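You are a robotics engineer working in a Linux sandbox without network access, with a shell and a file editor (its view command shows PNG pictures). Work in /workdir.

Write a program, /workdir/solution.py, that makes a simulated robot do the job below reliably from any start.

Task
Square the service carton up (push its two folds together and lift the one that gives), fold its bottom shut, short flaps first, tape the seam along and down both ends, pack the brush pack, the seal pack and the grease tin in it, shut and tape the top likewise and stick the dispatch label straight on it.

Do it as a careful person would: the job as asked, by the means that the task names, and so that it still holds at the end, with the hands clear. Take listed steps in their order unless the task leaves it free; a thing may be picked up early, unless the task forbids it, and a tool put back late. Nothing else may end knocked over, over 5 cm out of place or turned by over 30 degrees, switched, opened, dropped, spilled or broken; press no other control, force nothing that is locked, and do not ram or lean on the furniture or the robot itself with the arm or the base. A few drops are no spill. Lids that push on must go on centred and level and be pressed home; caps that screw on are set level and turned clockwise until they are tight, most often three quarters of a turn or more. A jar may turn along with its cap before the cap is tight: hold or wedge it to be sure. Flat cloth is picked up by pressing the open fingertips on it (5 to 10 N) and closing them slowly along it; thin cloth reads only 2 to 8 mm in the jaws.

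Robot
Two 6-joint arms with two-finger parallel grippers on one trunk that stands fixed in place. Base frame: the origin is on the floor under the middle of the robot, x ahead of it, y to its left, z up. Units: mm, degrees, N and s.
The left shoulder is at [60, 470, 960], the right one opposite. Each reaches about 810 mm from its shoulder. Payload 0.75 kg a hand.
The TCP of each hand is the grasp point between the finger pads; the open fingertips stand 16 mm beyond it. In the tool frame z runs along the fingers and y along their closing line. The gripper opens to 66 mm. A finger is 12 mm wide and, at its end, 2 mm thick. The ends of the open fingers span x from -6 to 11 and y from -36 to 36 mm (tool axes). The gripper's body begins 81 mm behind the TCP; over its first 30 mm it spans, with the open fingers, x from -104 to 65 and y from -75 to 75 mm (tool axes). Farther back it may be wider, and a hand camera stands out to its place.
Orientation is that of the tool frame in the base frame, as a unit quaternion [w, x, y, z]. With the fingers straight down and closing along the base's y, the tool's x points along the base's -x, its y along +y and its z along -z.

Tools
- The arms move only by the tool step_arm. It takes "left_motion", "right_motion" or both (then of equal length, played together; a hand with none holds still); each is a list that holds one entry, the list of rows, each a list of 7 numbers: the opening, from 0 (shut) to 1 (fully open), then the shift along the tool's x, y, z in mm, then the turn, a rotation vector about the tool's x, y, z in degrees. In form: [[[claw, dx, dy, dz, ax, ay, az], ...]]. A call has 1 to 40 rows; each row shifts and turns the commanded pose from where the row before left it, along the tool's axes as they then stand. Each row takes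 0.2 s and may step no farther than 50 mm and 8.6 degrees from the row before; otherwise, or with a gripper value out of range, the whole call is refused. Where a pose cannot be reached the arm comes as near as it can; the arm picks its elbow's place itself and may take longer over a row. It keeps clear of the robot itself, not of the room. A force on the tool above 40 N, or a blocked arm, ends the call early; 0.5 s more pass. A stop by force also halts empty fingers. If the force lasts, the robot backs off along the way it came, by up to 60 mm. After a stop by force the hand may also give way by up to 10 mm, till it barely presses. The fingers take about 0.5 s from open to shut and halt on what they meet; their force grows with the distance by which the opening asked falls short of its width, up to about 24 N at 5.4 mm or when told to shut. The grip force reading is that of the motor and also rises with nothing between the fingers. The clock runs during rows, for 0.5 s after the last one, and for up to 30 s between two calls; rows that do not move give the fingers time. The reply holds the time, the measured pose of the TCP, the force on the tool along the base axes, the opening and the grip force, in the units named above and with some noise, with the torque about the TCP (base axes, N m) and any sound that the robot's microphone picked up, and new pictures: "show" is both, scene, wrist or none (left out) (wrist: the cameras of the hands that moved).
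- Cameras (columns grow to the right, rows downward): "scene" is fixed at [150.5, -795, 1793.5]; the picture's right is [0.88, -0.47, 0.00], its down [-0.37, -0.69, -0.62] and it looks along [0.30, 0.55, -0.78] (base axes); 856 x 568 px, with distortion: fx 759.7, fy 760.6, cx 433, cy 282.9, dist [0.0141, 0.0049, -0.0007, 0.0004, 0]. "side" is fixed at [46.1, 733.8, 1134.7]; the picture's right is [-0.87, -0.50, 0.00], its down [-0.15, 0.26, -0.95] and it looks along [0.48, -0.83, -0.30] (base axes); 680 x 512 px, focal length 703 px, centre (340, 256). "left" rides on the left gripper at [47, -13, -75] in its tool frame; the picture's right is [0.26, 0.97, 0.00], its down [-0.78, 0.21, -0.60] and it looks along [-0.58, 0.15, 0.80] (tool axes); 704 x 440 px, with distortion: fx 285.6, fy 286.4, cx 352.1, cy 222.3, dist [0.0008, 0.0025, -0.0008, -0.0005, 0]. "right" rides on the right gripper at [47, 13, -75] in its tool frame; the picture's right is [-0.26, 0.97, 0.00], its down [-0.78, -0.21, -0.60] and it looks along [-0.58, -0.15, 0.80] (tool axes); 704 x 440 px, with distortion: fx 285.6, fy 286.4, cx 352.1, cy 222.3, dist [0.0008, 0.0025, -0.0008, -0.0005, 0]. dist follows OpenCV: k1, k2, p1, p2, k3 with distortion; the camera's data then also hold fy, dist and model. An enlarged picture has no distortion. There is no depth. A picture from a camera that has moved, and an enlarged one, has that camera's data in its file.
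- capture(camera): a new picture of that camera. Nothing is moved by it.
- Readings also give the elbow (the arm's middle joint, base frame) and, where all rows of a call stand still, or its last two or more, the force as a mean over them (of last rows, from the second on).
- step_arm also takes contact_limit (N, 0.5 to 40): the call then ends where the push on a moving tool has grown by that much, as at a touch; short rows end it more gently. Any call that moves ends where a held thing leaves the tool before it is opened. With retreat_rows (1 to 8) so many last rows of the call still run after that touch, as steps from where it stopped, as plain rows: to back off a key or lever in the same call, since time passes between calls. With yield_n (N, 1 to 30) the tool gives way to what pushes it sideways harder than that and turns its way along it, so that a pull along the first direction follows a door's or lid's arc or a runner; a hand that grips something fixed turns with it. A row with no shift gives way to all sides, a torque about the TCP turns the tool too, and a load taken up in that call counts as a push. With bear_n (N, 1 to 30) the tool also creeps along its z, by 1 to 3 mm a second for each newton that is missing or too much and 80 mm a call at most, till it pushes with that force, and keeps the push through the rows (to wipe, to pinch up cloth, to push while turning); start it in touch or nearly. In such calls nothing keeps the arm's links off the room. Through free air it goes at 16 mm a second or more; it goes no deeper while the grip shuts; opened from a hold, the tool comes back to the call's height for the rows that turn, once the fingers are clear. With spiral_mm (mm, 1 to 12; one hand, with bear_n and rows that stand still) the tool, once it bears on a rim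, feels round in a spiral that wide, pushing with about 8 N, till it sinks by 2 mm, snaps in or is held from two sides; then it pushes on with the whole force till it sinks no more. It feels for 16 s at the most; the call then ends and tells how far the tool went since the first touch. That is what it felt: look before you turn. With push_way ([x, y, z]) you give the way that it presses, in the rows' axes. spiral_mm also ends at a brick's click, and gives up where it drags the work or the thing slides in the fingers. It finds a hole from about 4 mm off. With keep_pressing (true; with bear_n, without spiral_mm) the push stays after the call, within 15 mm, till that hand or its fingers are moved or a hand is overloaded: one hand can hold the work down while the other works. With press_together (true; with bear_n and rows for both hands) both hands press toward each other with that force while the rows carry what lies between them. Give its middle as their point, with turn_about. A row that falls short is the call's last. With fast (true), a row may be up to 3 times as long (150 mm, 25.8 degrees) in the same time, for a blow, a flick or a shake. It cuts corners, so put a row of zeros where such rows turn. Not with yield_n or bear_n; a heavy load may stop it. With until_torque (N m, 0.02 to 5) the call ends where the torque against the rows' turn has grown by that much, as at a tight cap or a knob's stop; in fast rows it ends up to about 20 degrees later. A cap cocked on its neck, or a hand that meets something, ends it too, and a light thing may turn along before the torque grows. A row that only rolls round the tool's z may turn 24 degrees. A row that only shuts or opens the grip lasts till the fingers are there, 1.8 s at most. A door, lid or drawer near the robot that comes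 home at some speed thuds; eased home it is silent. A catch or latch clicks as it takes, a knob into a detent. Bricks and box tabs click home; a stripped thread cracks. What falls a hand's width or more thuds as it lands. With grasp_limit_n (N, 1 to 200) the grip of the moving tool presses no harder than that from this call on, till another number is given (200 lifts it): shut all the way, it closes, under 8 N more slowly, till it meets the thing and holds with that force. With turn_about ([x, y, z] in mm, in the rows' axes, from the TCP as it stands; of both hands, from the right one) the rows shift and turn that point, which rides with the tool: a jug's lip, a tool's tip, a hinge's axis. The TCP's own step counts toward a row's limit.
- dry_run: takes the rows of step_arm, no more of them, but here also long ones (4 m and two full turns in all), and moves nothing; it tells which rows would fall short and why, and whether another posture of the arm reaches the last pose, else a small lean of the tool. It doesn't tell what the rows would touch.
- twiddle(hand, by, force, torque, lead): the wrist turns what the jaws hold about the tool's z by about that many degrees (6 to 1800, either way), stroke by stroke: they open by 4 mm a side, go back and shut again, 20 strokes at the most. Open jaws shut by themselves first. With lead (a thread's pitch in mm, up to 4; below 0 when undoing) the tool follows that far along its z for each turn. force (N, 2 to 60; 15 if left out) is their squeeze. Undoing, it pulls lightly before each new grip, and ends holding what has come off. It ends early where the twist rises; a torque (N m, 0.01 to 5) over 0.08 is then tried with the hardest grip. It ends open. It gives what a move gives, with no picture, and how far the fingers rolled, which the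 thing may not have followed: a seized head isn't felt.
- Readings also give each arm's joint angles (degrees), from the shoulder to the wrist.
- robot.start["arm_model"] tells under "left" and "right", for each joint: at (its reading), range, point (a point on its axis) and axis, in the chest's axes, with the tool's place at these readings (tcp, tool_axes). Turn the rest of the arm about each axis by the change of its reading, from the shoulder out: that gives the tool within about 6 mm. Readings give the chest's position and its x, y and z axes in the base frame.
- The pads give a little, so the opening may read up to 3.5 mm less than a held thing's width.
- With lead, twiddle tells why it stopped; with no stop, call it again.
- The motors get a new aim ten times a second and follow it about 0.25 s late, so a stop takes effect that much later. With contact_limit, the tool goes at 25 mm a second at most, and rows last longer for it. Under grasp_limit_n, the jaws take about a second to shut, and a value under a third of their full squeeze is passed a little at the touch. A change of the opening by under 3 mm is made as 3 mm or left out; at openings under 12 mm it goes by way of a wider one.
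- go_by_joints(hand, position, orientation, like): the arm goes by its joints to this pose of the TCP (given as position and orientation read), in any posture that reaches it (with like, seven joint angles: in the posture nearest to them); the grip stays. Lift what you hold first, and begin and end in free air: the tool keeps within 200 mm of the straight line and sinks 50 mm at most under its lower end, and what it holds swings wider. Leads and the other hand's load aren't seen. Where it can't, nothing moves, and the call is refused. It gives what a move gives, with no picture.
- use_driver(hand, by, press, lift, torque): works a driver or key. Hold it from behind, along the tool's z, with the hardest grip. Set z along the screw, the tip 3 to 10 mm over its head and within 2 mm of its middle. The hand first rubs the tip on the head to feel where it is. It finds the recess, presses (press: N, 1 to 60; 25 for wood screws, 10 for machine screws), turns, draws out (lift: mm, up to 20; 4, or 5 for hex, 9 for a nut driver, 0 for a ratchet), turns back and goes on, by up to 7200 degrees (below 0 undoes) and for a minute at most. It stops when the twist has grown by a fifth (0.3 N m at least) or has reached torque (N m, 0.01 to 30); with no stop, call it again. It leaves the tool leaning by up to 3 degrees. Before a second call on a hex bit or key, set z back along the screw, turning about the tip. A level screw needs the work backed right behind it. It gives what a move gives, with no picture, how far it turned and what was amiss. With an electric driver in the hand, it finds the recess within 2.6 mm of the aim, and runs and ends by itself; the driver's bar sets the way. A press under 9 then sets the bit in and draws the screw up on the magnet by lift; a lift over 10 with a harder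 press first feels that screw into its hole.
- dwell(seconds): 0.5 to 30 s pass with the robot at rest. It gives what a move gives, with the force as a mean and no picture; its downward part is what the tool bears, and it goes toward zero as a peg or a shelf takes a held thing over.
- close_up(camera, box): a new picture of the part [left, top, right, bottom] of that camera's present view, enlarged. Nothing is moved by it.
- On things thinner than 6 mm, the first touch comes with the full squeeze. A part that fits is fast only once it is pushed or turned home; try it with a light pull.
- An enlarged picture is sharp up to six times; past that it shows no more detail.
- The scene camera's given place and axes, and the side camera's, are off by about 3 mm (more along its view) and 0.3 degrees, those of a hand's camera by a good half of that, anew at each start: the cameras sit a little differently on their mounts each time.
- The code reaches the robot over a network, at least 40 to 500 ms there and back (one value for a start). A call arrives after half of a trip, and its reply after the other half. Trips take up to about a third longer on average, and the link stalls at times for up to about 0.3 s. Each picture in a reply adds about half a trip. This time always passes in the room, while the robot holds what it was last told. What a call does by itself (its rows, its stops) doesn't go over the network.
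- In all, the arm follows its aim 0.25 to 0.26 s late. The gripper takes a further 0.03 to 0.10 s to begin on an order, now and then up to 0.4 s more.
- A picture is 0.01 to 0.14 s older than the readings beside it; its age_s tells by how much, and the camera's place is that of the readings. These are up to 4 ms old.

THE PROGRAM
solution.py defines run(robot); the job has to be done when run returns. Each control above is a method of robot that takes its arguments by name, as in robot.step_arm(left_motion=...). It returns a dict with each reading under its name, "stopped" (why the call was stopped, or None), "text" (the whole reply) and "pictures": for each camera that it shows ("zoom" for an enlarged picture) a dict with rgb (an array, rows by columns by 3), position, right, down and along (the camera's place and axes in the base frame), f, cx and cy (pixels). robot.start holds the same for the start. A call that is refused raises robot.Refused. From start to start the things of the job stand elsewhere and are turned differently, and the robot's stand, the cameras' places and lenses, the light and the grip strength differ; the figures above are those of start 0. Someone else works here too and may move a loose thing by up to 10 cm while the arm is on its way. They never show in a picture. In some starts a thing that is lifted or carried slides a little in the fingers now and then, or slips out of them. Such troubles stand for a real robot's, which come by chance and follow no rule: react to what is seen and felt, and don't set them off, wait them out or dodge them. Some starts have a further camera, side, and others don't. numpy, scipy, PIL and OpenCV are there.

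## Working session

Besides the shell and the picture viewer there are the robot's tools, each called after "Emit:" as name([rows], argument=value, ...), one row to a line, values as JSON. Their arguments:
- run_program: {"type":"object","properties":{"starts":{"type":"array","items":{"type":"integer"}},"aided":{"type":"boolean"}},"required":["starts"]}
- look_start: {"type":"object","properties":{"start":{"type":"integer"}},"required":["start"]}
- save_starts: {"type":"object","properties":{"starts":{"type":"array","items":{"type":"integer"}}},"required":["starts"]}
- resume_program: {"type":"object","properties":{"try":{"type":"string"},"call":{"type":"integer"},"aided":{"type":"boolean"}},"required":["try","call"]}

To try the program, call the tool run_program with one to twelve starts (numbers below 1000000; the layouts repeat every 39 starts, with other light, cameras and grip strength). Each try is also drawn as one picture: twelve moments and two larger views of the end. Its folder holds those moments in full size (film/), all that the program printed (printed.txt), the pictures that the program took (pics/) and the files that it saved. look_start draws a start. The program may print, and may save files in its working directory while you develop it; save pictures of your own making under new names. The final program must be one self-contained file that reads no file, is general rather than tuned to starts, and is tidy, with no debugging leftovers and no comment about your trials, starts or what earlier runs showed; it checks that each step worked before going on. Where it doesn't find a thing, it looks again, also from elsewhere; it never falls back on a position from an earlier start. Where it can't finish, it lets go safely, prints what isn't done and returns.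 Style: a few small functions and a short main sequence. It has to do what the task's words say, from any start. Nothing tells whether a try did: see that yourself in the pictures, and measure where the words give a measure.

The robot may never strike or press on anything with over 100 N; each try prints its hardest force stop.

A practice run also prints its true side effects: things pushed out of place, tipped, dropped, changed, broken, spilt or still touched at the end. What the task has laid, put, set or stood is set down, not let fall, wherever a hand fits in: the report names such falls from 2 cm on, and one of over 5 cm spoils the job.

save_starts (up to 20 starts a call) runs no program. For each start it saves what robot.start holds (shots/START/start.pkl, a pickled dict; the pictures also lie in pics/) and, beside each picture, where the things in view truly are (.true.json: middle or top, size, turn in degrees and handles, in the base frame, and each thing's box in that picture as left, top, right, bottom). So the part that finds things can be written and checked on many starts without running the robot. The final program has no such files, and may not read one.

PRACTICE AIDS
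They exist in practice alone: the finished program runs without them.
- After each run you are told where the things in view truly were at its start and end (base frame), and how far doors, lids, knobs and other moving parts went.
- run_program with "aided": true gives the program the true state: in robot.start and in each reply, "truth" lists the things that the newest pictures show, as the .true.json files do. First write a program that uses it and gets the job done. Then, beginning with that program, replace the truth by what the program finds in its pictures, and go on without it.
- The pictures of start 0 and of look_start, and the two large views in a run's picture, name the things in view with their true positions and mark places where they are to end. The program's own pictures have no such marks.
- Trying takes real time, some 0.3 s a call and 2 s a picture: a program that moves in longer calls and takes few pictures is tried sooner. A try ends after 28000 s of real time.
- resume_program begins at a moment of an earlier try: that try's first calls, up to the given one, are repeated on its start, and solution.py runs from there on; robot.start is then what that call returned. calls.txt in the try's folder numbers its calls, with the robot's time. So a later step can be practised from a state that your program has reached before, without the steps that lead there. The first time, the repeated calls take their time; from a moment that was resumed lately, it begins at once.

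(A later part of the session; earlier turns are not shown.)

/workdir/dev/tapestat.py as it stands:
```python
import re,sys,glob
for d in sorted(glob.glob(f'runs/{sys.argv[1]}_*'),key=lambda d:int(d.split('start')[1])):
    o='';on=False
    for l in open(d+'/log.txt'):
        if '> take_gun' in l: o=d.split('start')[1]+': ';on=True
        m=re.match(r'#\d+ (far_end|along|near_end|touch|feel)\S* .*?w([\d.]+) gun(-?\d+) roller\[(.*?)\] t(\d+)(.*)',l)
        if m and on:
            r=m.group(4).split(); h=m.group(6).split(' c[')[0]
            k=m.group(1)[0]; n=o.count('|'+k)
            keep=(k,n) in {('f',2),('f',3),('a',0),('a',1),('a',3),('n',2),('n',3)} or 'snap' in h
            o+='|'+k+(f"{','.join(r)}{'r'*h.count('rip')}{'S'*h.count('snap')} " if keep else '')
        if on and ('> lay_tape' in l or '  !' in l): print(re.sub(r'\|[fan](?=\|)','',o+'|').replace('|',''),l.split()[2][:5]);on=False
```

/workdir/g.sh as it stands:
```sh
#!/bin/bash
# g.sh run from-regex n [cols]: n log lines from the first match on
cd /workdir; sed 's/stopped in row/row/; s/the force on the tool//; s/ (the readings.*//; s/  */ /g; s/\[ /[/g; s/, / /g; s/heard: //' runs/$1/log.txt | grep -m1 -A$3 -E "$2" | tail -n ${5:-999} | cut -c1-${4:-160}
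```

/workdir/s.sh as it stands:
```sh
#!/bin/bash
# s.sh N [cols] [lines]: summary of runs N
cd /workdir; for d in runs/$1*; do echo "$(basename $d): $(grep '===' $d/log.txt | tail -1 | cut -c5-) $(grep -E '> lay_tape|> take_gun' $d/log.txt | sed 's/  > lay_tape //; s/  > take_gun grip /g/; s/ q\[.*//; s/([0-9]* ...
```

Emit:
run_program(starts=[0,5,6,17,19,33], aided=true)

```text
start 0: the program ran to its end; ended at 2127 s after 771 calls; force stops 0; side effects: sk carton back bottom is still touched; sk carton front bottom is still touched; sk gun is still touched; picture: runs/095_start0/film.png
truly, at the start (base frame, mm): service carton middle [490.0, -75.0, 742.0], turned -90.0 degrees; brush pack middle [547.0, 288.0, 755.0], turned 131.0 degrees; service carton inside top [445.0, -75.0, 818.0], turned -90.0 degrees; seal pack middle [437.0, 189.0, 753.0], turned -103.0 degrees; grease tin middle [390.0, 94.0, 757.0], turned -34.0 degrees; dispatch label middle [540.0, 150.0, 815.0], turned -90.0 degrees; label feeder middle [566.0, 150.0, 777.0], turned -90.0 degrees; service carton left bottom flap middle [405.0, -40.0, 748.0], turned to 0.0 degrees (shut 90.0, open 0.0); service carton front bottom flap middle [401.0, -75.0, 742.0], turned to 0.0 degrees (shut 90.0, open 0.0); service carton left wall middle [490.0, -40.0, 748.0], turned to 2.0 degrees (shut 90.0, open 0.0); service carton back bottom flap middle [401.0, -225.0, 751.0], turned to 0.0 degrees (shut 90.0, open 0.0); service carton right bottom flap middle [405.0, -260.0, 744.0], turned to -0.0 degrees (shut 90.0, open 0.0); service carton left top flap middle [575.0, -40.0, 748.0], turned to 0.0 degrees (shut 90.0, open 0.0); service carton back wall middle [490.0, -225.0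, 751.0], turned to 178.0 degrees (shut 90.0, open 0.0); service carton front top flap middle [579.0, -75.0, 742.0], turned to 0.0 degrees (shut 90.0, open 0.0); service carton right wall middle [490.0, -260.0, 744.0], turned to 2.0 degrees (shut 90.0, open 0.0)
truly, at the end (base frame, mm): service carton middle [420.0, -74.0, 866.0], turned 168.0 degrees; brush pack middle [547.0, 288.0, 755.0], turned 131.0 degrees; service carton inside top [404.0, -149.0, 911.0], turned 168.0 degrees; seal pack middle [387.0, 348.0, 753.0], turned 179.0 degrees; grease tin middle [385.0, 269.0, 757.0], turned -32.0 degrees; dispatch label middle [540.0, 150.0, 815.0], turned -90.0 degrees; service carton right bottom flap middle [329.0, -135.0, 913.0], turned to 90.0 degrees (shut 90.0, open 0.0); service carton front bottom flap middle [412.0, -111.0, 917.0], turned to 90.3 degrees (shut 90.0, open 0.0); red tape gun middle [526.0, -456.0, 769.0], turned 10.0 degrees; service carton back bottom flap middle [391.0, -186.0, 917.0], turned to 90.3 degrees (shut 90.0, open 0.0); service carton right wall middle [292.0, -126.0, 866.0], turned to 87.7 degrees (shut 90.0, open 0.0); service carton back wall middle [383.0, -223.0, 866.0], turned to 92.3 degrees (shut 90.0, open 0.0); service carton left bottom flap middle [474.0, -162.0, 913.0], turned to 90.0 degrees (shut 90.0, open 0.0); service carton left wall middle [511.0, -171.0, 866.0], turned to 87.7 degrees (shut 90.0, open 0.0); service carton front top flap middle [420.0, -76.0, 778.0], turned to 2.4 degrees (shut 90.0, open 0.0); service carton back top flap middle [383.0, -224.0, 778.0], turned to -1.5 degrees (shut 90.0, open 0.0)
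truly, parts that move: service carton left bottom flap turns from 90 (shut) to 0 (open) degrees: 0 at the start, 0 to 128.5 on the way, 90 at the end; service carton front bottom flap turns from 90 (shut) to 0 (open) degrees: 0 at the start, -1.4 to 90.4 on the way, 90.3 at the end; service carton left wall turns from 90 (shut) to 0 (open) degrees: 2 at the start, 2 to 129.9 on the way, 87.7 at the end; service carton back bottom flap turns from 90 (shut) to 0 (open) degrees: 0 at the start, -16.9 to 90.4 on the way, 90.3 at the end; service carton right bottom flap turns from 90 (shut) to 0 (open) degrees: -0 at the start, -0 to 133.1 on the way, 90 at the end; service carton left top flap turns from 90 (shut) to 0 (open) degrees: 0 at the start, 0 to 1.3 on the way, 0.9 at the end; service carton back wall turns from 90 (shut) to 0 (open) degrees: 178 at the start, 50.1 to 178 on the way, 92.3 at the end; service carton front top flap turns from 90 (shut) to 0 (open) degrees: 0 at the start, -1.6 to 8.1 on the way, 2.4 at the end
EXC Failed('the tape gun is not in the hand')

start 5: the program ran to its end; ended at 705 s after 261 calls; force stops 2, the hardest at 48 N; side effects: sk brushes is still touched; picture: runs/095_start5/film.png
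truly, at the start (base frame, mm): service carton middle [455.0, -137.0, 742.0], turned -63.0 degrees; brush pack middle [425.0, 149.0, 755.0], turned -113.0 degrees; service carton inside top [415.0, -157.0, 818.0], turned -63.0 degrees; seal pack middle [520.0, 226.0, 753.0], turned 100.0 degrees; grease tin middle [500.0, 329.0, 757.0], turned 67.0 degrees; dispatch label middle [521.0, 95.0, 815.0], turned -81.0 degrees; service carton left bottom flap middle [363.0, -144.0, 748.0], turned to 0.0 degrees (shut 90.0, open 0.0); service carton front bottom flap middle [375.0, -177.0, 742.0], turned to 0.0 degrees (shut 90.0, open 0.0); service carton left wall middle [439.0, -106.0, 748.0], turned to 2.0 degrees (shut 90.0, open 0.0); service carton left top flap middle [515.0, -68.0, 748.0], turned to 0.0 degrees (shut 90.0, open 0.0); service carton front top flap middle [534.0, -97.0, 742.0], turned to 0.0 degrees (shut 90.0, open 0.0); label feeder middle [546.0, 99.0, 777.0], turned -81.0 degrees; service carton back bottom flap middle [443.0, -311.0, 751.0], turned to 0.0 degrees (shut 90.0, open 0.0); service carton back wall middle [522.0, -271.0, 751.0], turned to 178.0 degrees (shut 90.0, open 0.0); service carton right bottom flap middle [462.0, -341.0, 744.0], turned to -0.0 degrees (shut 90.0, open 0.0); service carton right wall middle [538.0, -303.0, 744.0], turned to 2.0 degrees (shut 90.0, open 0.0)
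truly, at the end (base frame, mm): service carton middle [374.0, -34.0, 784.0], turned -85.0 degrees; brush pack middle [394.0, 254.0, 755.0], turned -179.0 degrees; service carton inside top [332.0, -68.0, 855.0], turned -85.0 degrees; seal pack middle [520.0, 226.0, 753.0], turned 100.0 degrees; grease tin middle [500.0, 329.0, 757.0], turned 67.0 degrees; dispatch label middle [521.0, 95.0, 815.0], turned -81.0 degrees; label feeder middle [546.0, 99.0, 777.0], turned -81.0 degrees; service carton left wall middle [372.0, -9.0, 834.0], turned to 25.1 degrees (shut 90.0, open 0.0); service carton left top flap middle [457.0, -2.0, 834.0], turned to 0.2 degrees (shut 90.0, open 0.0); service carton front top flap middle [463.0, -27.0, 785.0], turned to 1.0 degrees (shut 90.0, open 0.0); service carton left bottom flap middle [288.0, -16.0, 834.0], turned to 0.1 degrees (shut 90.0, open 0.0); service carton front bottom flap middle [286.0, -42.0, 784.0], turned to -0.0 degrees (shut 90.0, open 0.0); service carton back wall middle [387.0, -185.0, 794.0], turned to 154.9 degrees (shut 90.0, open 0.0); service carton back top flap middle [475.0, -178.0, 794.0], turned to 0.1 degrees (shut 90.0, open 0.0); service carton back bottom flap middle [298.0, -192.0, 794.0], turned to 0.0 degrees (shut 90.0, open 0.0); service carton right wall middle [389.0, -211.0, 745.0], turned to 25.1 degrees (shut 90.0, open 0.0)
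truly, parts that move: service carton left bottom flap turns from 90 (shut) to 0 (open) degrees: 0 at the start, 0 to 0.1 on the way, 0.1 at the end; service carton front bottom flap turns from 90 (shut) to 0 (open) degrees: 0 at the start, 0 to 0 on the way, -0 at the end; service carton left wall turns from 90 (shut) to 0 (open) degrees: 2 at the start, 2 to 91.8 on the way, 25.1 at the end; service carton left top flap turns from 90 (shut) to 0 (open) degrees: 0 at the start, 0 to 0.2 on the way, 0.2 at the end; service carton front top flap turns from 90 (shut) to 0 (open) degrees: 0 at the start, 0 to 1 on the way, 1 at the end; service carton back bottom flap turns from 90 (shut) to 0 (open) degrees: 0 at the start, 0 to 0 on the way, 0 at the end; service carton back wall turns from 90 (shut) to 0 (open) degrees: 178 at the start, 88.2 to 178 on the way, 154.9 at the end; service carton right bottom flap turns from 90 (shut) to 0 (open) degrees: -0 at the start, -0 to 1.1 on the way, 1.1 at the end
EXC Failed('a move was stopped: stopped in row 3 (left hand): the force on the tool passed its limit at 48 N (the readings are from after the stop); the c

start 6: the program ran to its end; ended at 1498 s after 455 calls; force stops 2, the hardest at 44 N; side effects: sk carton front top is still touched; picture: runs/095_start6/film.png
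truly, at the start (base frame, mm): service carton middle [426.0, -293.0, 742.0], turned -101.0 degrees; brush pack middle [390.0, 146.0, 755.0], turned 69.0 degrees; service carton inside top [383.0, -284.0, 818.0], turned -101.0 degrees; seal pack middle [292.0, -101.0, 753.0], turned 168.0 degrees; grease tin middle [292.0, 79.0, 757.0], turned -111.0 degrees; dispatch label middle [440.0, -50.0, 815.0], turned -90.0 degrees; service carton front bottom flap middle [339.0, -276.0, 742.0], turned to 0.0 degrees (shut 90.0, open 0.0); service carton left bottom flap middle [350.0, -242.0, 748.0], turned to 0.0 degrees (shut 90.0, open 0.0); service carton back bottom flap middle [311.0, -423.0, 751.0], turned to 0.0 degrees (shut 90.0, open 0.0); service carton left wall middle [433.0, -258.0, 748.0], turned to 2.0 degrees (shut 90.0, open 0.0); service carton back wall middle [398.0, -440.0, 751.0], turned to 178.0 degrees (shut 90.0, open 0.0); service carton right bottom flap middle [308.0, -458.0, 744.0], turned to -0.0 degrees (shut 90.0, open 0.0); service carton right wall middle [391.0, -474.0, 744.0], turned to 2.0 degrees (shut 90.0, open 0.0); service carton left top flap middle [516.0, -274.0, 748.0], turned to 0.0 degrees (shut 90.0, open 0.0); service carton front top flap middle [514.0, -309.0, 742.0], turned to 0.0 degrees (shut 90.0, open 0.0); service carton back top flap middle [485.0, -457.0, 751.0], turned to 0.0 degrees (shut 90.0, open 0.0)
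truly, at the end (base frame, mm): service carton middle [245.0, -169.0, 905.0], turned -128.0 degrees; brush pack middle [390.0, 146.0, 755.0], turned 69.0 degrees; service carton inside top [322.0, -194.0, 941.0], turned -128.0 degrees; seal pack middle [365.0, 270.0, 753.0], turned -179.0 degrees; grease tin middle [292.0, 79.0, 757.0], turned -111.0 degrees; dispatch label middle [440.0, -50.0, 815.0], turned -90.0 degrees; service carton front bottom flap middle [294.0, -167.0, 946.0], turned to 90.0 degrees (shut 90.0, open 0.0); service carton right bottom flap middle [288.0, -239.0, 988.0], turned to 89.7 degrees (shut 90.0, open 0.0); service carton back bottom flap middle [356.0, -214.0, 945.0], turned to 90.0 degrees (shut 90.0, open 0.0); service carton left bottom flap middle [359.0, -147.0, 897.0], turned to 89.7 degrees (shut 90.0, open 0.0); service carton right wall middle [252.0, -286.0, 974.0], turned to 90.2 degrees (shut 90.0, open 0.0); service carton back wall middle [367.0, -262.0, 905.0], turned to 89.8 degrees (shut 90.0, open 0.0); service carton left wall middle [360.0, -146.0, 837.0], turned to 90.2 degrees (shut 90.0, open 0.0); service carton front top flap middle [211.0, -212.0, 835.0], turned to -0.8 degrees (shut 90.0, open 0.0); service carton right top flap middle [221.0, -326.0, 906.0], turned to 1.4 degrees (shut 90.0, open 0.0); service carton back top flap middle [334.0, -305.0, 835.0], turned to 0.7 degrees (shut 90.0, open 0.0)
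truly, parts that move: service carton front bottom flap turns from 90 (shut) to 0 (open) degrees: 0 at the start, -1.5 to 90.3 on the way, 90 at the end; service carton left bottom flap turns from 90 (shut) to 0 (open) degrees: 0 at the start, 0 to 129.9 on the way, 89.7 at the end; service carton back bottom flap turns from 90 (shut) to 0 (open) degrees: 0 at the start, -17.8 to 90.3 on the way, 90 at the end; service carton left wall turns from 90 (shut) to 0 (open) degrees: 2 at the start, 2 to 129.1 on the way, 90.2 at the end; service carton back wall turns from 90 (shut) to 0 (open) degrees: 178 at the start, 50.9 to 178 on the way, 89.8 at the end; service carton right bottom flap turns from 90 (shut) to 0 (open) degrees: -0 at the start, -0 to 133.7 on the way, 89.7 at the end; service carton right wall turns from 90 (shut) to 0 (open) degrees: 2 at the start, 2 to 129.1 on the way, 90.2 at the end; service carton left top flap turns from 90 (shut) to 0 (open) degrees: 0 at the start, 0 to 1.4 on the way, 1.4 at the end
EXC Failed('the carton is not to be seen upright')

start 17: the program ran to its end; ended at 3666 s after 1186 calls; force stops 6, the hardest at 46 N; side effects: sk carton front top is still touched; picture: runs/095_start17/film.png
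truly, at the start (base frame, mm): service carton middle [440.0, -125.0, 742.0], turned -90.0 degrees; brush pack middle [303.0, 32.0, 755.0], turned -78.0 degrees; service carton inside top [395.0, -125.0, 818.0], turned -90.0 degrees; seal pack middle [403.0, 181.0, 753.0], turned 15.0 degrees; grease tin middle [303.0, 224.0, 757.0], turned -46.0 degrees; dispatch label middle [490.0, 100.0, 815.0], turned -90.0 degrees; service carton left bottom flap middle [355.0, -90.0, 748.0], turned to 0.0 degrees (shut 90.0, open 0.0); service carton front bottom flap middle [351.0, -125.0, 742.0], turned to 0.0 degrees (shut 90.0, open 0.0); label feeder middle [516.0, 100.0, 777.0], turned -90.0 degrees; service carton left wall middle [440.0, -90.0, 748.0], turned to 2.0 degrees (shut 90.0, open 0.0); service carton back bottom flap middle [351.0, -275.0, 751.0], turned to 0.0 degrees (shut 90.0, open 0.0); service carton back wall middle [440.0, -275.0, 751.0], turned to 178.0 degrees (shut 90.0, open 0.0); service carton right bottom flap middle [355.0, -310.0, 744.0], turned to -0.0 degrees (shut 90.0, open 0.0); service carton left top flap middle [525.0, -90.0, 748.0], turned to 0.0 degrees (shut 90.0, open 0.0); service carton front top flap middle [529.0, -125.0, 742.0], turned to 0.0 degrees (shut 90.0, open 0.0); service carton right wall middle [440.0, -310.0, 744.0], turned to 2.0 degrees (shut 90.0, open 0.0)
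truly, at the end (base frame, mm): service carton middle [397.0, -73.0, 792.0], turned -14.0 degrees; brush pack middle [309.0, -103.0, 762.0], turned -108.0 degrees; service carton inside top [378.0, -147.0, 748.0], turned -14.0 degrees; seal pack middle [440.0, -130.0, 760.0], turned -105.0 degrees; grease tin middle [382.0, -118.0, 760.0], turned 84.0 degrees; dispatch label middle [490.0, 100.0, 815.0], turned -90.0 degrees; service carton right top flap middle [464.0, -169.0, 809.0], turned to 142.3 degrees (shut 90.0, open 0.0); red tape gun middle [406.0, -201.0, 850.0], turned 128.0 degrees; service carton front top flap middle [388.0, -109.0, 854.0], turned to 74.0 degrees (shut 90.0, open 0.0); service carton right wall middle [486.0, -175.0, 792.0], turned to 90.0 degrees (shut 90.0, open 0.0); service carton right bottom flap middle [449.0, -166.0, 745.0], turned to 89.7 degrees (shut 90.0, open 0.0); service carton back wall middle [359.0, -222.0, 793.0], turned to 90.0 degrees (shut 90.0, open 0.0); service carton back top flap middle [350.0, -258.0, 836.0], turned to -100.4 degrees (shut 90.0, open 0.0); service carton left top flap middle [307.0, -129.0, 840.0], turned to 88.6 degrees (shut 90.0, open 0.0); service carton front bottom flap middle [388.0, -110.0, 742.0], turned to 90.0 degrees (shut 90.0, open 0.0); service carton back bottom flap middle [368.0, -185.0, 742.0], turned to 90.0 degrees (shut 90.0, open 0.0)
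truly, parts that move: service carton left bottom flap turns from 90 (shut) to 0 (open) degrees: 0 at the start, 0 to 124.8 on the way, 89.7 at the end; service carton front bottom flap turns from 90 (shut) to 0 (open) degrees: 0 at the start, -1.5 to 90.3 on the way, 90 at the end; service carton left wall turns from 90 (shut) to 0 (open) degrees: 2 at the start, 2 to 129.8 on the way, 90 at the end; service carton back bottom flap turns from 90 (shut) to 0 (open) degrees: 0 at the start, -4.8 to 90.3 on the way, 90 at the end; service carton back wall turns from 90 (shut) to 0 (open) degrees: 178 at the start, 50.2 to 178 on the way, 90 at the end; service carton right bottom flap turns from 90 (shut) to 0 (open) degrees: -0 at the start, -0 to 133.4 on the way, 89.7 at the end; service carton left top flap turns from 90 (shut) to 0 (open) degrees: 0 at the start, 0 to 137.4 on the way, 88.6 at the end; service carton front top flap turns from 90 (shut) to 0 (open) degrees: 0 at the start, -47.3 to 90.4 on the way, 74 at the end
EXC Failed('a move was stopped: stopped in row 13 (right hand): the force on the tool passed its limit at 46 N (the readings are from after the stop); the

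start 19: the program ran to its end; ended at 2820 s after 948 calls; force stops 0; side effects: sk carton front top is still touched; sk gun is still touched; picture: runs/095_start19/film.png
truly, at the start (base frame, mm): service carton middle [409.0, -250.0, 742.0], turned -69.0 degrees; brush pack middle [409.0, 125.0, 755.0], turned 74.0 degrees; service carton inside top [367.0, -266.0, 818.0], turned -69.0 degrees; seal pack middle [322.0, 97.0, 753.0], turned 176.0 degrees; grease tin middle [482.0, 248.0, 757.0], turned -86.0 degrees; dispatch label middle [436.0, -9.0, 815.0], turned -84.0 degrees; service carton left wall middle [397.0, -218.0, 748.0], turned to 2.0 degrees (shut 90.0, open 0.0); label feeder middle [462.0, -6.0, 777.0], turned -84.0 degrees; service carton left bottom flap middle [317.0, -247.0, 748.0], turned to 0.0 degrees (shut 90.0, open 0.0); service carton front bottom flap middle [326.0, -282.0, 742.0], turned to 0.0 degrees (shut 90.0, open 0.0); service carton back wall middle [462.0, -391.0, 751.0], turned to 178.0 degrees (shut 90.0, open 0.0); service carton left top flap middle [476.0, -188.0, 748.0], turned to 0.0 degrees (shut 90.0, open 0.0); service carton back bottom flap middle [379.0, -422.0, 751.0], turned to 0.0 degrees (shut 90.0, open 0.0); service carton front top flap middle [492.0, -219.0, 742.0], turned to 0.0 degrees (shut 90.0, open 0.0); service carton back top flap middle [545.0, -360.0, 751.0], turned to 0.0 degrees (shut 90.0, open 0.0); service carton right wall middle [474.0, -424.0, 744.0], turned to 2.0 degrees (shut 90.0, open 0.0)
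truly, at the end (base frame, mm): service carton middle [362.0, -121.0, 792.0], turned -2.0 degrees; brush pack middle [286.0, -163.0, 762.0], turned 89.0 degrees; service carton inside top [359.0, -198.0, 748.0], turned -2.0 degrees; seal pack middle [420.0, -161.0, 760.0], turned -91.0 degrees; grease tin middle [354.0, -155.0, 760.0], turned 101.0 degrees; dispatch label middle [436.0, -9.0, 815.0], turned -84.0 degrees; service carton front top flap middle [361.0, -160.0, 843.0], turned to 90.3 degrees (shut 90.0, open 0.0); red tape gun middle [133.0, -194.0, 1035.0], turned -2.0 degrees; service carton left top flap middle [287.0, -195.0, 839.0], turned to 90.0 degrees (shut 90.0, open 0.0); service carton back top flap middle [360.0, -237.0, 843.0], turned to 90.2 degrees (shut 90.0, open 0.0); service carton right top flap middle [434.0, -202.0, 839.0], turned to 90.0 degrees (shut 90.0, open 0.0); service carton front bottom flap middle [361.0, -160.0, 742.0], turned to 90.0 degrees (shut 90.0, open 0.0); service carton left wall middle [249.0, -194.0, 792.0], turned to 89.0 degrees (shut 90.0, open 0.0); service carton left bottom flap middle [287.0, -195.0, 745.0], turned to 89.7 degrees (shut 90.0, open 0.0); service carton back bottom flap middle [360.0, -237.0, 742.0], turned to 90.0 degrees (shut 90.0, open 0.0); service carton back wall middle [359.0, -275.0, 792.0], turned to 91.0 degrees (shut 90.0, open 0.0)
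truly, parts that move: service carton left wall turns from 90 (shut) to 0 (open) degrees: 2 at the start, 2 to 132.1 on the way, 89 at the end; service carton left bottom flap turns from 90 (shut) to 0 (open) degrees: 0 at the start, -0.1 to 130.9 on the way, 89.7 at the end; service carton front bottom flap turns from 90 (shut) to 0 (open) degrees: 0 at the start, -1.5 to 90.4 on the way, 90 at the end; service carton back wall turns from 90 (shut) to 0 (open) degrees: 178 at the start, 47.9 to 178 on the way, 91 at the end; service carton left top flap turns from 90 (shut) to 0 (open) degrees: 0 at the start, 0 to 137.5 on the way, 90 at the end; service carton back bottom flap turns from 90 (shut) to 0 (open) degrees: 0 at the start, -12.4 to 90.5 on the way, 90 at the end; service carton front top flap turns from 90 (shut) to 0 (open) degrees: 0 at the start, -45.1 to 90.5 on the way, 90.3 at the end; service carton back top flap turns from 90 (shut) to 0 (open) degrees: 0 at the start, -53 to 90.4 on the way, 90.2 at the end
EXC Failed('the right arm cannot reach [ 129. -286.  944.]')

start 33: the program ran to its end; ended at 585 s after 182 calls; force stops 0; side effects: none; picture: runs/095_start33/film.png
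truly, at the start (base frame, mm): service carton middle [440.0, -225.0, 742.0], turned -90.0 degrees; brush pack middle [419.0, 194.0, 755.0], turned -172.0 degrees; service carton inside top [395.0, -225.0, 818.0], turned -90.0 degrees; seal pack middle [297.0, 142.0, 753.0], turned -98.0 degrees; grease tin middle [467.0, 108.0, 757.0], turned 23.0 degrees; dispatch label middle [490.0, 0.0, 815.0], turned -90.0 degrees; service carton left bottom flap middle [355.0, -190.0, 748.0], turned to 0.0 degrees (shut 90.0, open 0.0); service carton left wall middle [440.0, -190.0, 748.0], turned to 2.0 degrees (shut 90.0, open 0.0); service carton front bottom flap middle [351.0, -225.0, 742.0], turned to 0.0 degrees (shut 90.0, open 0.0); service carton left top flap middle [525.0, -190.0, 748.0], turned to 0.0 degrees (shut 90.0, open 0.0); label feeder middle [516.0, 0.0, 777.0], turned -90.0 degrees; service carton front top flap middle [529.0, -225.0, 742.0], turned to 0.0 degrees (shut 90.0, open 0.0); service carton back bottom flap middle [351.0, -375.0, 751.0], turned to 0.0 degrees (shut 90.0, open 0.0); service carton back wall middle [440.0, -375.0, 751.0], turned to 178.0 degrees (shut 90.0, open 0.0); service carton right bottom flap middle [355.0, -410.0, 744.0], turned to -0.0 degrees (shut 90.0, open 0.0); service carton right wall middle [440.0, -410.0, 744.0], turned to 2.0 degrees (shut 90.0, open 0.0)
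truly, at the end (base frame, mm): service carton middle [336.0, -99.0, 793.0], turned -87.0 degrees; brush pack middle [419.0, 194.0, 755.0], turned -172.0 degrees; service carton inside top [293.0, -137.0, 861.0], turned -87.0 degrees; seal pack middle [297.0, 142.0, 753.0], turned -98.0 degrees; grease tin middle [467.0, 108.0, 757.0], turned 23.0 degrees; dispatch label middle [490.0, 0.0, 815.0], turned -90.0 degrees; service carton back bottom flap middle [254.0, -252.0, 826.0], turned to 0.0 degrees (shut 90.0, open 0.0); service carton right bottom flap middle [259.0, -275.0, 757.0], turned to 1.0 degrees (shut 90.0, open 0.0); service carton left bottom flap middle [250.0, -80.0, 862.0], turned to 0.1 degrees (shut 90.0, open 0.0); service carton back wall middle [343.0, -248.0, 826.0], turned to 140.8 degrees (shut 90.0, open 0.0); service carton front bottom flap middle [247.0, -104.0, 793.0], turned to 0.3 degrees (shut 90.0, open 0.0); service carton right wall middle [344.0, -271.0, 756.0], turned to 39.2 degrees (shut 90.0, open 0.0); service carton left wall middle [335.0, -76.0, 862.0], turned to 39.2 degrees (shut 90.0, open 0.0); service carton back top flap middle [432.0, -243.0, 826.0], turned to 0.1 degrees (shut 90.0, open 0.0); service carton right top flap middle [429.0, -267.0, 757.0], turned to 1.1 degrees (shut 90.0, open 0.0); service carton left top flap middle [419.0, -71.0, 862.0], turned to 0.1 degrees (shut 90.0, open 0.0)
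truly, parts that move: service carton left bottom flap turns from 90 (shut) to 0 (open) degrees: 0 at the start, 0 to 0.1 on the way, 0.1 at the end; service carton left wall turns from 90 (shut) to 0 (open) degrees: 2 at the start, 2 to 92.9 on the way, 39.2 at the end; service carton front bottom flap turns from 90 (shut) to 0 (open) degrees: 0 at the start, 0 to 0.3 on the way, 0.3 at the end; service carton left top flap turns from 90 (shut) to 0 (open) degrees: 0 at the start, 0 to 0.1 on the way, 0.1 at the end; service carton front top flap turns from 90 (shut) to 0 (open) degrees: 0 at the start, 0 to 1.3 on the way, 1.3 at the end; service carton back bottom flap turns from 90 (shut) to 0 (open) degrees: 0 at the start, 0 to 0 on the way, 0 at the end; service carton back wall turns from 90 (shut) to 0 (open) degrees: 178 at the start, 87.1 to 178 on the way, 140.8 at the end; service carton right bottom flap turns from 90 (shut) to 0 (open) degrees: -0 at the start, -0 to 1 on the way, 1 at the end
EXC Failed("the tube's flap is not in the hand")
```

```bash
cd /workdir; ./s.sh 095; python3 dev/tapestat.py 095
```

```text
095_start0: longs done call=261 t=859 g23.5 F |r|snap, rrr|rr|r|snap, r|r|snap  g23.6 T |r|rrr|rr|rr|r|rsnap  g24.1 F |r|snap|r|r|r  g24.0 F |r|snap, rrr|r|r|snap, r|r|snap  g24.3 F |r|snap, rrr|r|rr|r|r|snap  
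 ! the tape does not take all along the seam
 ! the tape gun is not in the hand
EXC Failedthe tape gun is not in the hand) [stages, 1930 f, 1939 attempt, 1771 tape_seam, 1530 g, 1887 take_gun, 1416)]
095_start17: longs2 done call=1070 t=3306 g32.8 T |r|rrr|rr|rr|r|rsnap  g32.9 T |r|rr|rr|rr|r|r|snap  g32.5 F |r|rrr|rr|rr|snap  g32.9 T |r|rrr|rr|rr|r|r|rsnap  g33.0 T |r|rr|r|rr|rr|r|r|snap  g32.0 
 ! 3 right hand): 44 N
 ! 14 right hand): 40 N while letting go
 ! 5 left hand): 40 N
EXC Failed 13 right hand): 46 N) [stages, 1930 f, 1939 attempt, 1771 tape_seam, 1529 press_longs, 1379 go, 470)]
095_start19: longs2 done call=685 t=2162 g25.8 T |r|rrr|rr|rr|r|snap  g26.5 g25.3 g25.8 
 ! 4 left hand): the held thing left the tool
 ! the right arm cannot reach [162. -296. 932.]
 ! the right arm cannot reach [133. -287. 943.]
EXC Failedthe right arm cannot reach [129. -286. 944.]) [stages, 1930 f, 1939 attempt, 1771 tape_seam, 1531 g, 1887 lay_tape, 1520 cut, 1512 turn, 145
095_start33: square done call=128 t=376 
 ! the tubes flap is not in the hand
EXC Failed"the tubes flap is not in the hand") [stages, 1930 f, 1939 attempt, 1771 stand_up, 1292)]
095_start5: survey done call=59 t=145 
 ! the flat carton has been moved
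 ! the brush pack is not in the hand
 ! 3 left hand): 40 N
EXC Failed 3 left hand): 48 N) [stages, 1930 f, 1939 attempt, 1771 square_up, 1246 make_room, 1183 clear_away, 1080 attempt, 1771 shift_pack, 1062 tak
095_start6: tape done call=381 t=1285 g32.6 T |r|rrr|rr|rr|r|r|snap  
 ! the seal pack is not in the hand
 ! 15 right hand): 44 N
 ! 3 right hand): 42 N
EXC Failedthe carton is not to be seen upright) [stages, 1930 f, 1939 attempt, 1768 look_at_box, 905)]
0: f-95,-21,43 f-153,7,-3 a-102,7,25 a-20,-1,14rrrS a107,-10,14r n128,-9,-22rS n128,-10,-45r  False
0: f-91,-19,45 f-166,-13,-5 a-104,-2,23 a-29,3,14rrr a99,6,14rr n126,14,-23r n126,15,-40  True
0: f-91,-29,44 f-154,-12,0 a-147,-14,-1 a-123,-24,-36 a-127,5,-23 a-16,6,22S n-41,9,12r n-49,8,11  False
0: f-134,1,-2 f-136,4,-24 a-83,10,17 a23,-7,15rrrS a131,-1,-1 n129,-2,-46r n128,-2,-68  False
0: f-92,-32,46 f-138,1,-1 a-89,8,24 a-2,-6,15rrrS a126,-14,5r n128,-13,-32 n128,-13,-55r  False
6: f-137,-5,-2 f-142,1,-18 a-100,4,20 a-24,1,14rrr a104,-2,14rr n127,1,-21r n127,1,-41r  True
17: f-93,-32,42 f-144,-7,2 a-108,-2,28 a-31,-2,14rrr a97,2,13rr n126,14,-15r n126,17,-32  True
17: f-142,-11,-5 f-147,-7,-18 a-108,-2,31 a-39,-4,13rr a94,0,14rr n126,12,-11r n126,13,-27r  True
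17: f-145,-7,-5 f-147,-5,-19 a-109,2,21 a-34,1,14rrr a94,8,14rr n127,18,-17 n127,22,-34  False
17: f-143,-15,-1 f-147,-12,-17 a-106,-8,38 a-31,-8,13rrr a97,-3,14rr n127,8,-18r n128,8,-35r  True
17: f-145,-10,-1 f-147,-7,-21 a-110,-1,30 a-35,-4,14rr a94,2,14rr n128,14,-11r n128,14,-31r  True
17: f-144,-3,0 f-142,-1,-24  move
19: f-93,-24,42 f-140,7,-3 a-106,5,15 a-32,7,14rrr a97,0,15rr n130,-29,-42r n130,-38,-63  True
19: f-93,-28,40 f-139,-3,-2 a-102,0,18 a-30,2,12rrr a99,1,13rr  right
19: f-94,-23,42 f-138,-3,-3 a-98,9,17 a-26,8,12rrr a102,3,12rr n127,2,-16r n127,3,-40  right
```

```bash
cd /workdir
./g.sh 095_start33 "push_folds:" 26 170 | sed 's/ B[0-9.].*//' | tail -19; ./g.sh 095_start5 "> push_folds" 14 170 | sed 's/ B[0-9.].*//'; grep -h -A1 "overbend:12" runs/095_start{0,6,17,19}/log.txt | sed 's/  */ /g; s/ B[0-9.].*//' | grep -E "overbend" | cut -c1-140 | awk 'NR%7>=2 || NR%7==0' | head -24
```

```text
#101 push_folds:1199 L[334 -96 754] e[0 -3 13] F[-1 3 2] w0.0 STOP row 7 (left hand): changed by as much as was asked; the c 
#102 push_folds:1200 R[337 -511 773] e[5 -3 5] F[-4 3 3] w0.0 
#103 push_folds:1200 R[334 -509 753] e[2 -1 13] F[-1 1 2] w0.0 STOP row 7 (right hand): changed by as much as was asked; the 
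#104 push_folds:1201 L[333 -94 754] e[0 -1 1] F[4 -9 -2] w0.0 R[332 -508 759] e[0 0 -2] F[5 -2 -7] w0.0 
#105 push_folds:1202 L[334 -106 754] e[1 1 1] F[-6 12 4] w0.0 R[332 -505 761] e[0 0 0] F[4 -1 -6] w0.0 c[360 -225 742] y-90 t0 W2
#106 push_folds:1203 R[335 -496 762] e[2 -27 1] F[1 -2 1] w0.0 STOP row 7 (right hand): changed by as much as was asked; the c[361 -226 742] y-90 t0 W2
#107 push_folds:1206 L[336 -106 754] e[2 1 2] F[-4 27 2] w0.0 R[330 -495 762] e[-2 1 0] F[-2 -18 1] w0.0 c[360 -225 742] y-91 t0 W2
#108 push_folds:1208 L[334 -104 753] e[0 1 1] F[8 -8 -7] w0.0 R[331 -379 905] e[-3 2 -1] F[-7 -4 -2] w0.0 c[359 -227 743] y-91 t0 W75
 > push_folds 372 [-1.9 -1. ] (39s)
#109 overbend:1218 R[332 -402 892] e[-1 -2 2] F[1 -4 11] w30.5 c[360 -226 743] y-90 t0 W75
#110 overbend:1219 L[337 -96 753] e[4 8 -8] F[5 -8 -8] w0.0 R[333 -353 898] e[-1 0 3] F[-2 -4 1] w30.8 c[361 -219 743] y-91 t1 W91
#111 overbend:1222 L[333 -89 772] e[-1 -1 1] F[5 -8 -8] w0.0 c[360 -213 752] y-90 t5 W93
#112 overbend:1223 L[334 -89 1057] e[1 1 7] F[1 0 -4] w0.0 c[336 -98 790] y-87 t26 W40
#113 overbend:1224 R[332 -299 887] e[-3 -1 -2] F[-6 -3 0] w30.5 c[336 -99 793] y-87 t28 W39
#114 overbend:1225 R[333 -254 868] e[-2 -1 -2] F[-6 -3 2] w30.5 c[336 -99 793] y-87 t28 W39
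#116 overbend:1227 R[333 -346 943] e[-2 -3 -1] F[0 1 -5] w30.5 c[336 -99 793] y-87 t28 W39
 > search [326. -210. -90. 70.] share 0.51 true [339.5 -173.5 93. ] c[336 -99 793] y-87 t28 W39
=== square done call=128 t=376
 > choose_site [400. -160. 169.] score 24 
 > push_folds 370 [2.6 1. ] (35s)
#106 overbend:1218 R[396 -330 892] e[0 -4 0] F[0 -1 6] w30.4 W74
#107 overbend:1219 L[363 -27 759] e[3 7 -6] F[3 -6 -8] w0.0 R[391 -281 899] e[1 -1 2] F[-4 -3 4] w30.4 W91
#108 overbend:1222 L[359 -20 775] e[1 0 0] F[5 -6 -8] w0.0 W92
#109 overbend:1223 L[358 -19 1055] e[-1 1 5] F[1 0 -6] w0.0 W38
#110 overbend:1224 R[384 -228 889] e[0 -2 -2] F[-6 -4 1] w30.4 
#111 overbend:1225 R[378 -183 870] e[0 -2 -2] F[-6 -4 2] w30.4 
#113 overbend:1227 R[389 -273 942] e[-1 -4 -4] F[0 1 -6] w30.4 
 > search [385. -155. -83. 71.] share 0.48 true [382.5 -115.5 97. ] c[374 -43 783] y-83 t22 W38
 ! the carton has not opened up; trying again
 > search [385. -155. -84. 71.] share 0.49 true [382.5 -115.5 97. ] c[374 -43 783] y-83 t22 W38
 > choose_site [410. -145. 169.] score 24 
 > Bench.locate flat carton [365.8 -30.2 -83.5] true [383.1 -117.4 -83. ] (20s)
 > squaring_plan [365.8 -30.2 -83.5] -> [365.8 -30.2 -83.5] (0 33 0 -1 33 False) 
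#154 push_folds:1196 L[347 178 1048] e[3 1 -1] F[8 -5 2] w0.0 c[374 -43 783] y-83 t22 W38
#148 overbend:1219 L[392 55 766] e[2 6 3] F[ 2 -1 1] w0.0 R[ 392 -200 899] e[ 1 -1 2] F[-6 -5 6] w30.6 c[415, -71, 748] y-91 t3 W94
#149 overbend:1222 L[387 62 770] e[-3 -1 -3] F[ 6 -5 -6] w0.0 c[415, -71, 742] y-90 t0 W90
#150 overbend:1223 L[ 389 65 1051] e[2 3 1] F[ 0 0 -5] w0.0 c[415, -71, 742] y-90 t0 W91
#151 overbend:1224 R[ 392 -147 890] e[ 1 -3 -2] F[-5 -6 3] w30.4 c[415, -71, 742] y-90 t0 W111
#152 overbend:1225 R[ 392 -103 867] e[-1 -3 -4] F[-7 -7 2] w29.9 c[412, -69, 743] y-93 t2 W129
#154 overbend:1227 R[ 392 -193 940] e[ 0 -4 -6] F[-2 0 -6] w30.1 c[408, -73, 742] y-94 t0 W85
#166 overbend:1219 L[ 316 -147 757] e[ 4 9 -6] F[ 4 -7 -8] w0.0 R[ 316 -406 900] e[0 0 2] F[ 3 -4 5] w31.0 c[341, -274, 745] y-90 t2 W92
#167 overbend:1222 L[ 312 -143 778] e[ 0 -3 5] F[ 4 -8 -7] w0.0 c[341, -273, 742] y-90 t0 W90
#168 overbend:1223 L[ 309 -141 1053] e[-3 2 3] F[ 0 0 -5] w0.0 c[341, -273, 742] y-90 t0 W90
#169 overbend:1224 R[ 316 -353 892] e[ 0 -1 0] F[ 2 -1 6] w30.7 c[341, -272, 742] y-90 t0 W110
#170 overbend:1225 R[ 316 -309 871] e[-2 -3 -2] F[-3 -4 4] w30.4 c[335, -271, 743] y-94 t2 W128
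#172 overbend:1227 R[ 315 -398 945] e[-1 -2 -2] F[ 0 0 -6] w30.4 c[335, -270, 742] y-94 t0 W84
#214 overbend:1219 L[310 17 760] e[4 7 0] F[ 2 -3 0] w0.0 R[ 333 -238 901] e[1 1 4] F[-6 -4 11] w31.2 W94
#215 overbend:1222 L[303 23 772] e[-1 -2 2] F[ 5 -6 -5] w0.0 W92
#217 overbend:1224 R[ 327 -187 892] e[ 1 -2 1] F[-4 -4 3] w30.4 W111
#218 overbend:1225 R[ 321 -142 871] e[ 0 -3 -1] F[-5 -6 2] w30.4 W129
#220 overbend:1227 R[ 329 -233 945] e[-2 -4 -1] F[ 0 0 -5] w30.4 W85
#108 overbend:1218 R[ 323 -404 894] e[ 1 -3 1] F[ 1 -2 8] w30.6 c[339, -230, 743] y-87 t1 W75
#110 overbend:1222 L[305 -95 779] e[ 1 -3 7] F[ 3 -8 -6] w0.0 c[339, -222, 742] y-88 t0 W90
#111 overbend:1223 L[ 305 -92 1051] e[0 3 1] F[ 0 0 -6] w0.0 c[339, -222, 742] y-88 t0 W90
#112 overbend:1224 R[ 319 -301 892] e[ 1 -1 -1] F[-5 -2 3] w30.2 c[339, -220, 742] y-88 t0 W110
#113 overbend:1225 R[ 316 -257 871] e[ 1 -2 -2] F[-7 -5 2] w30.2 c[338, -231, 749] y-92 t6 W132
#115 overbend:1227 R[ 321 -347 946] e[ 1 -3 -2] F[ 0 0 -5] w30.2 c[334, -236, 742] y-94 t0 W87
```

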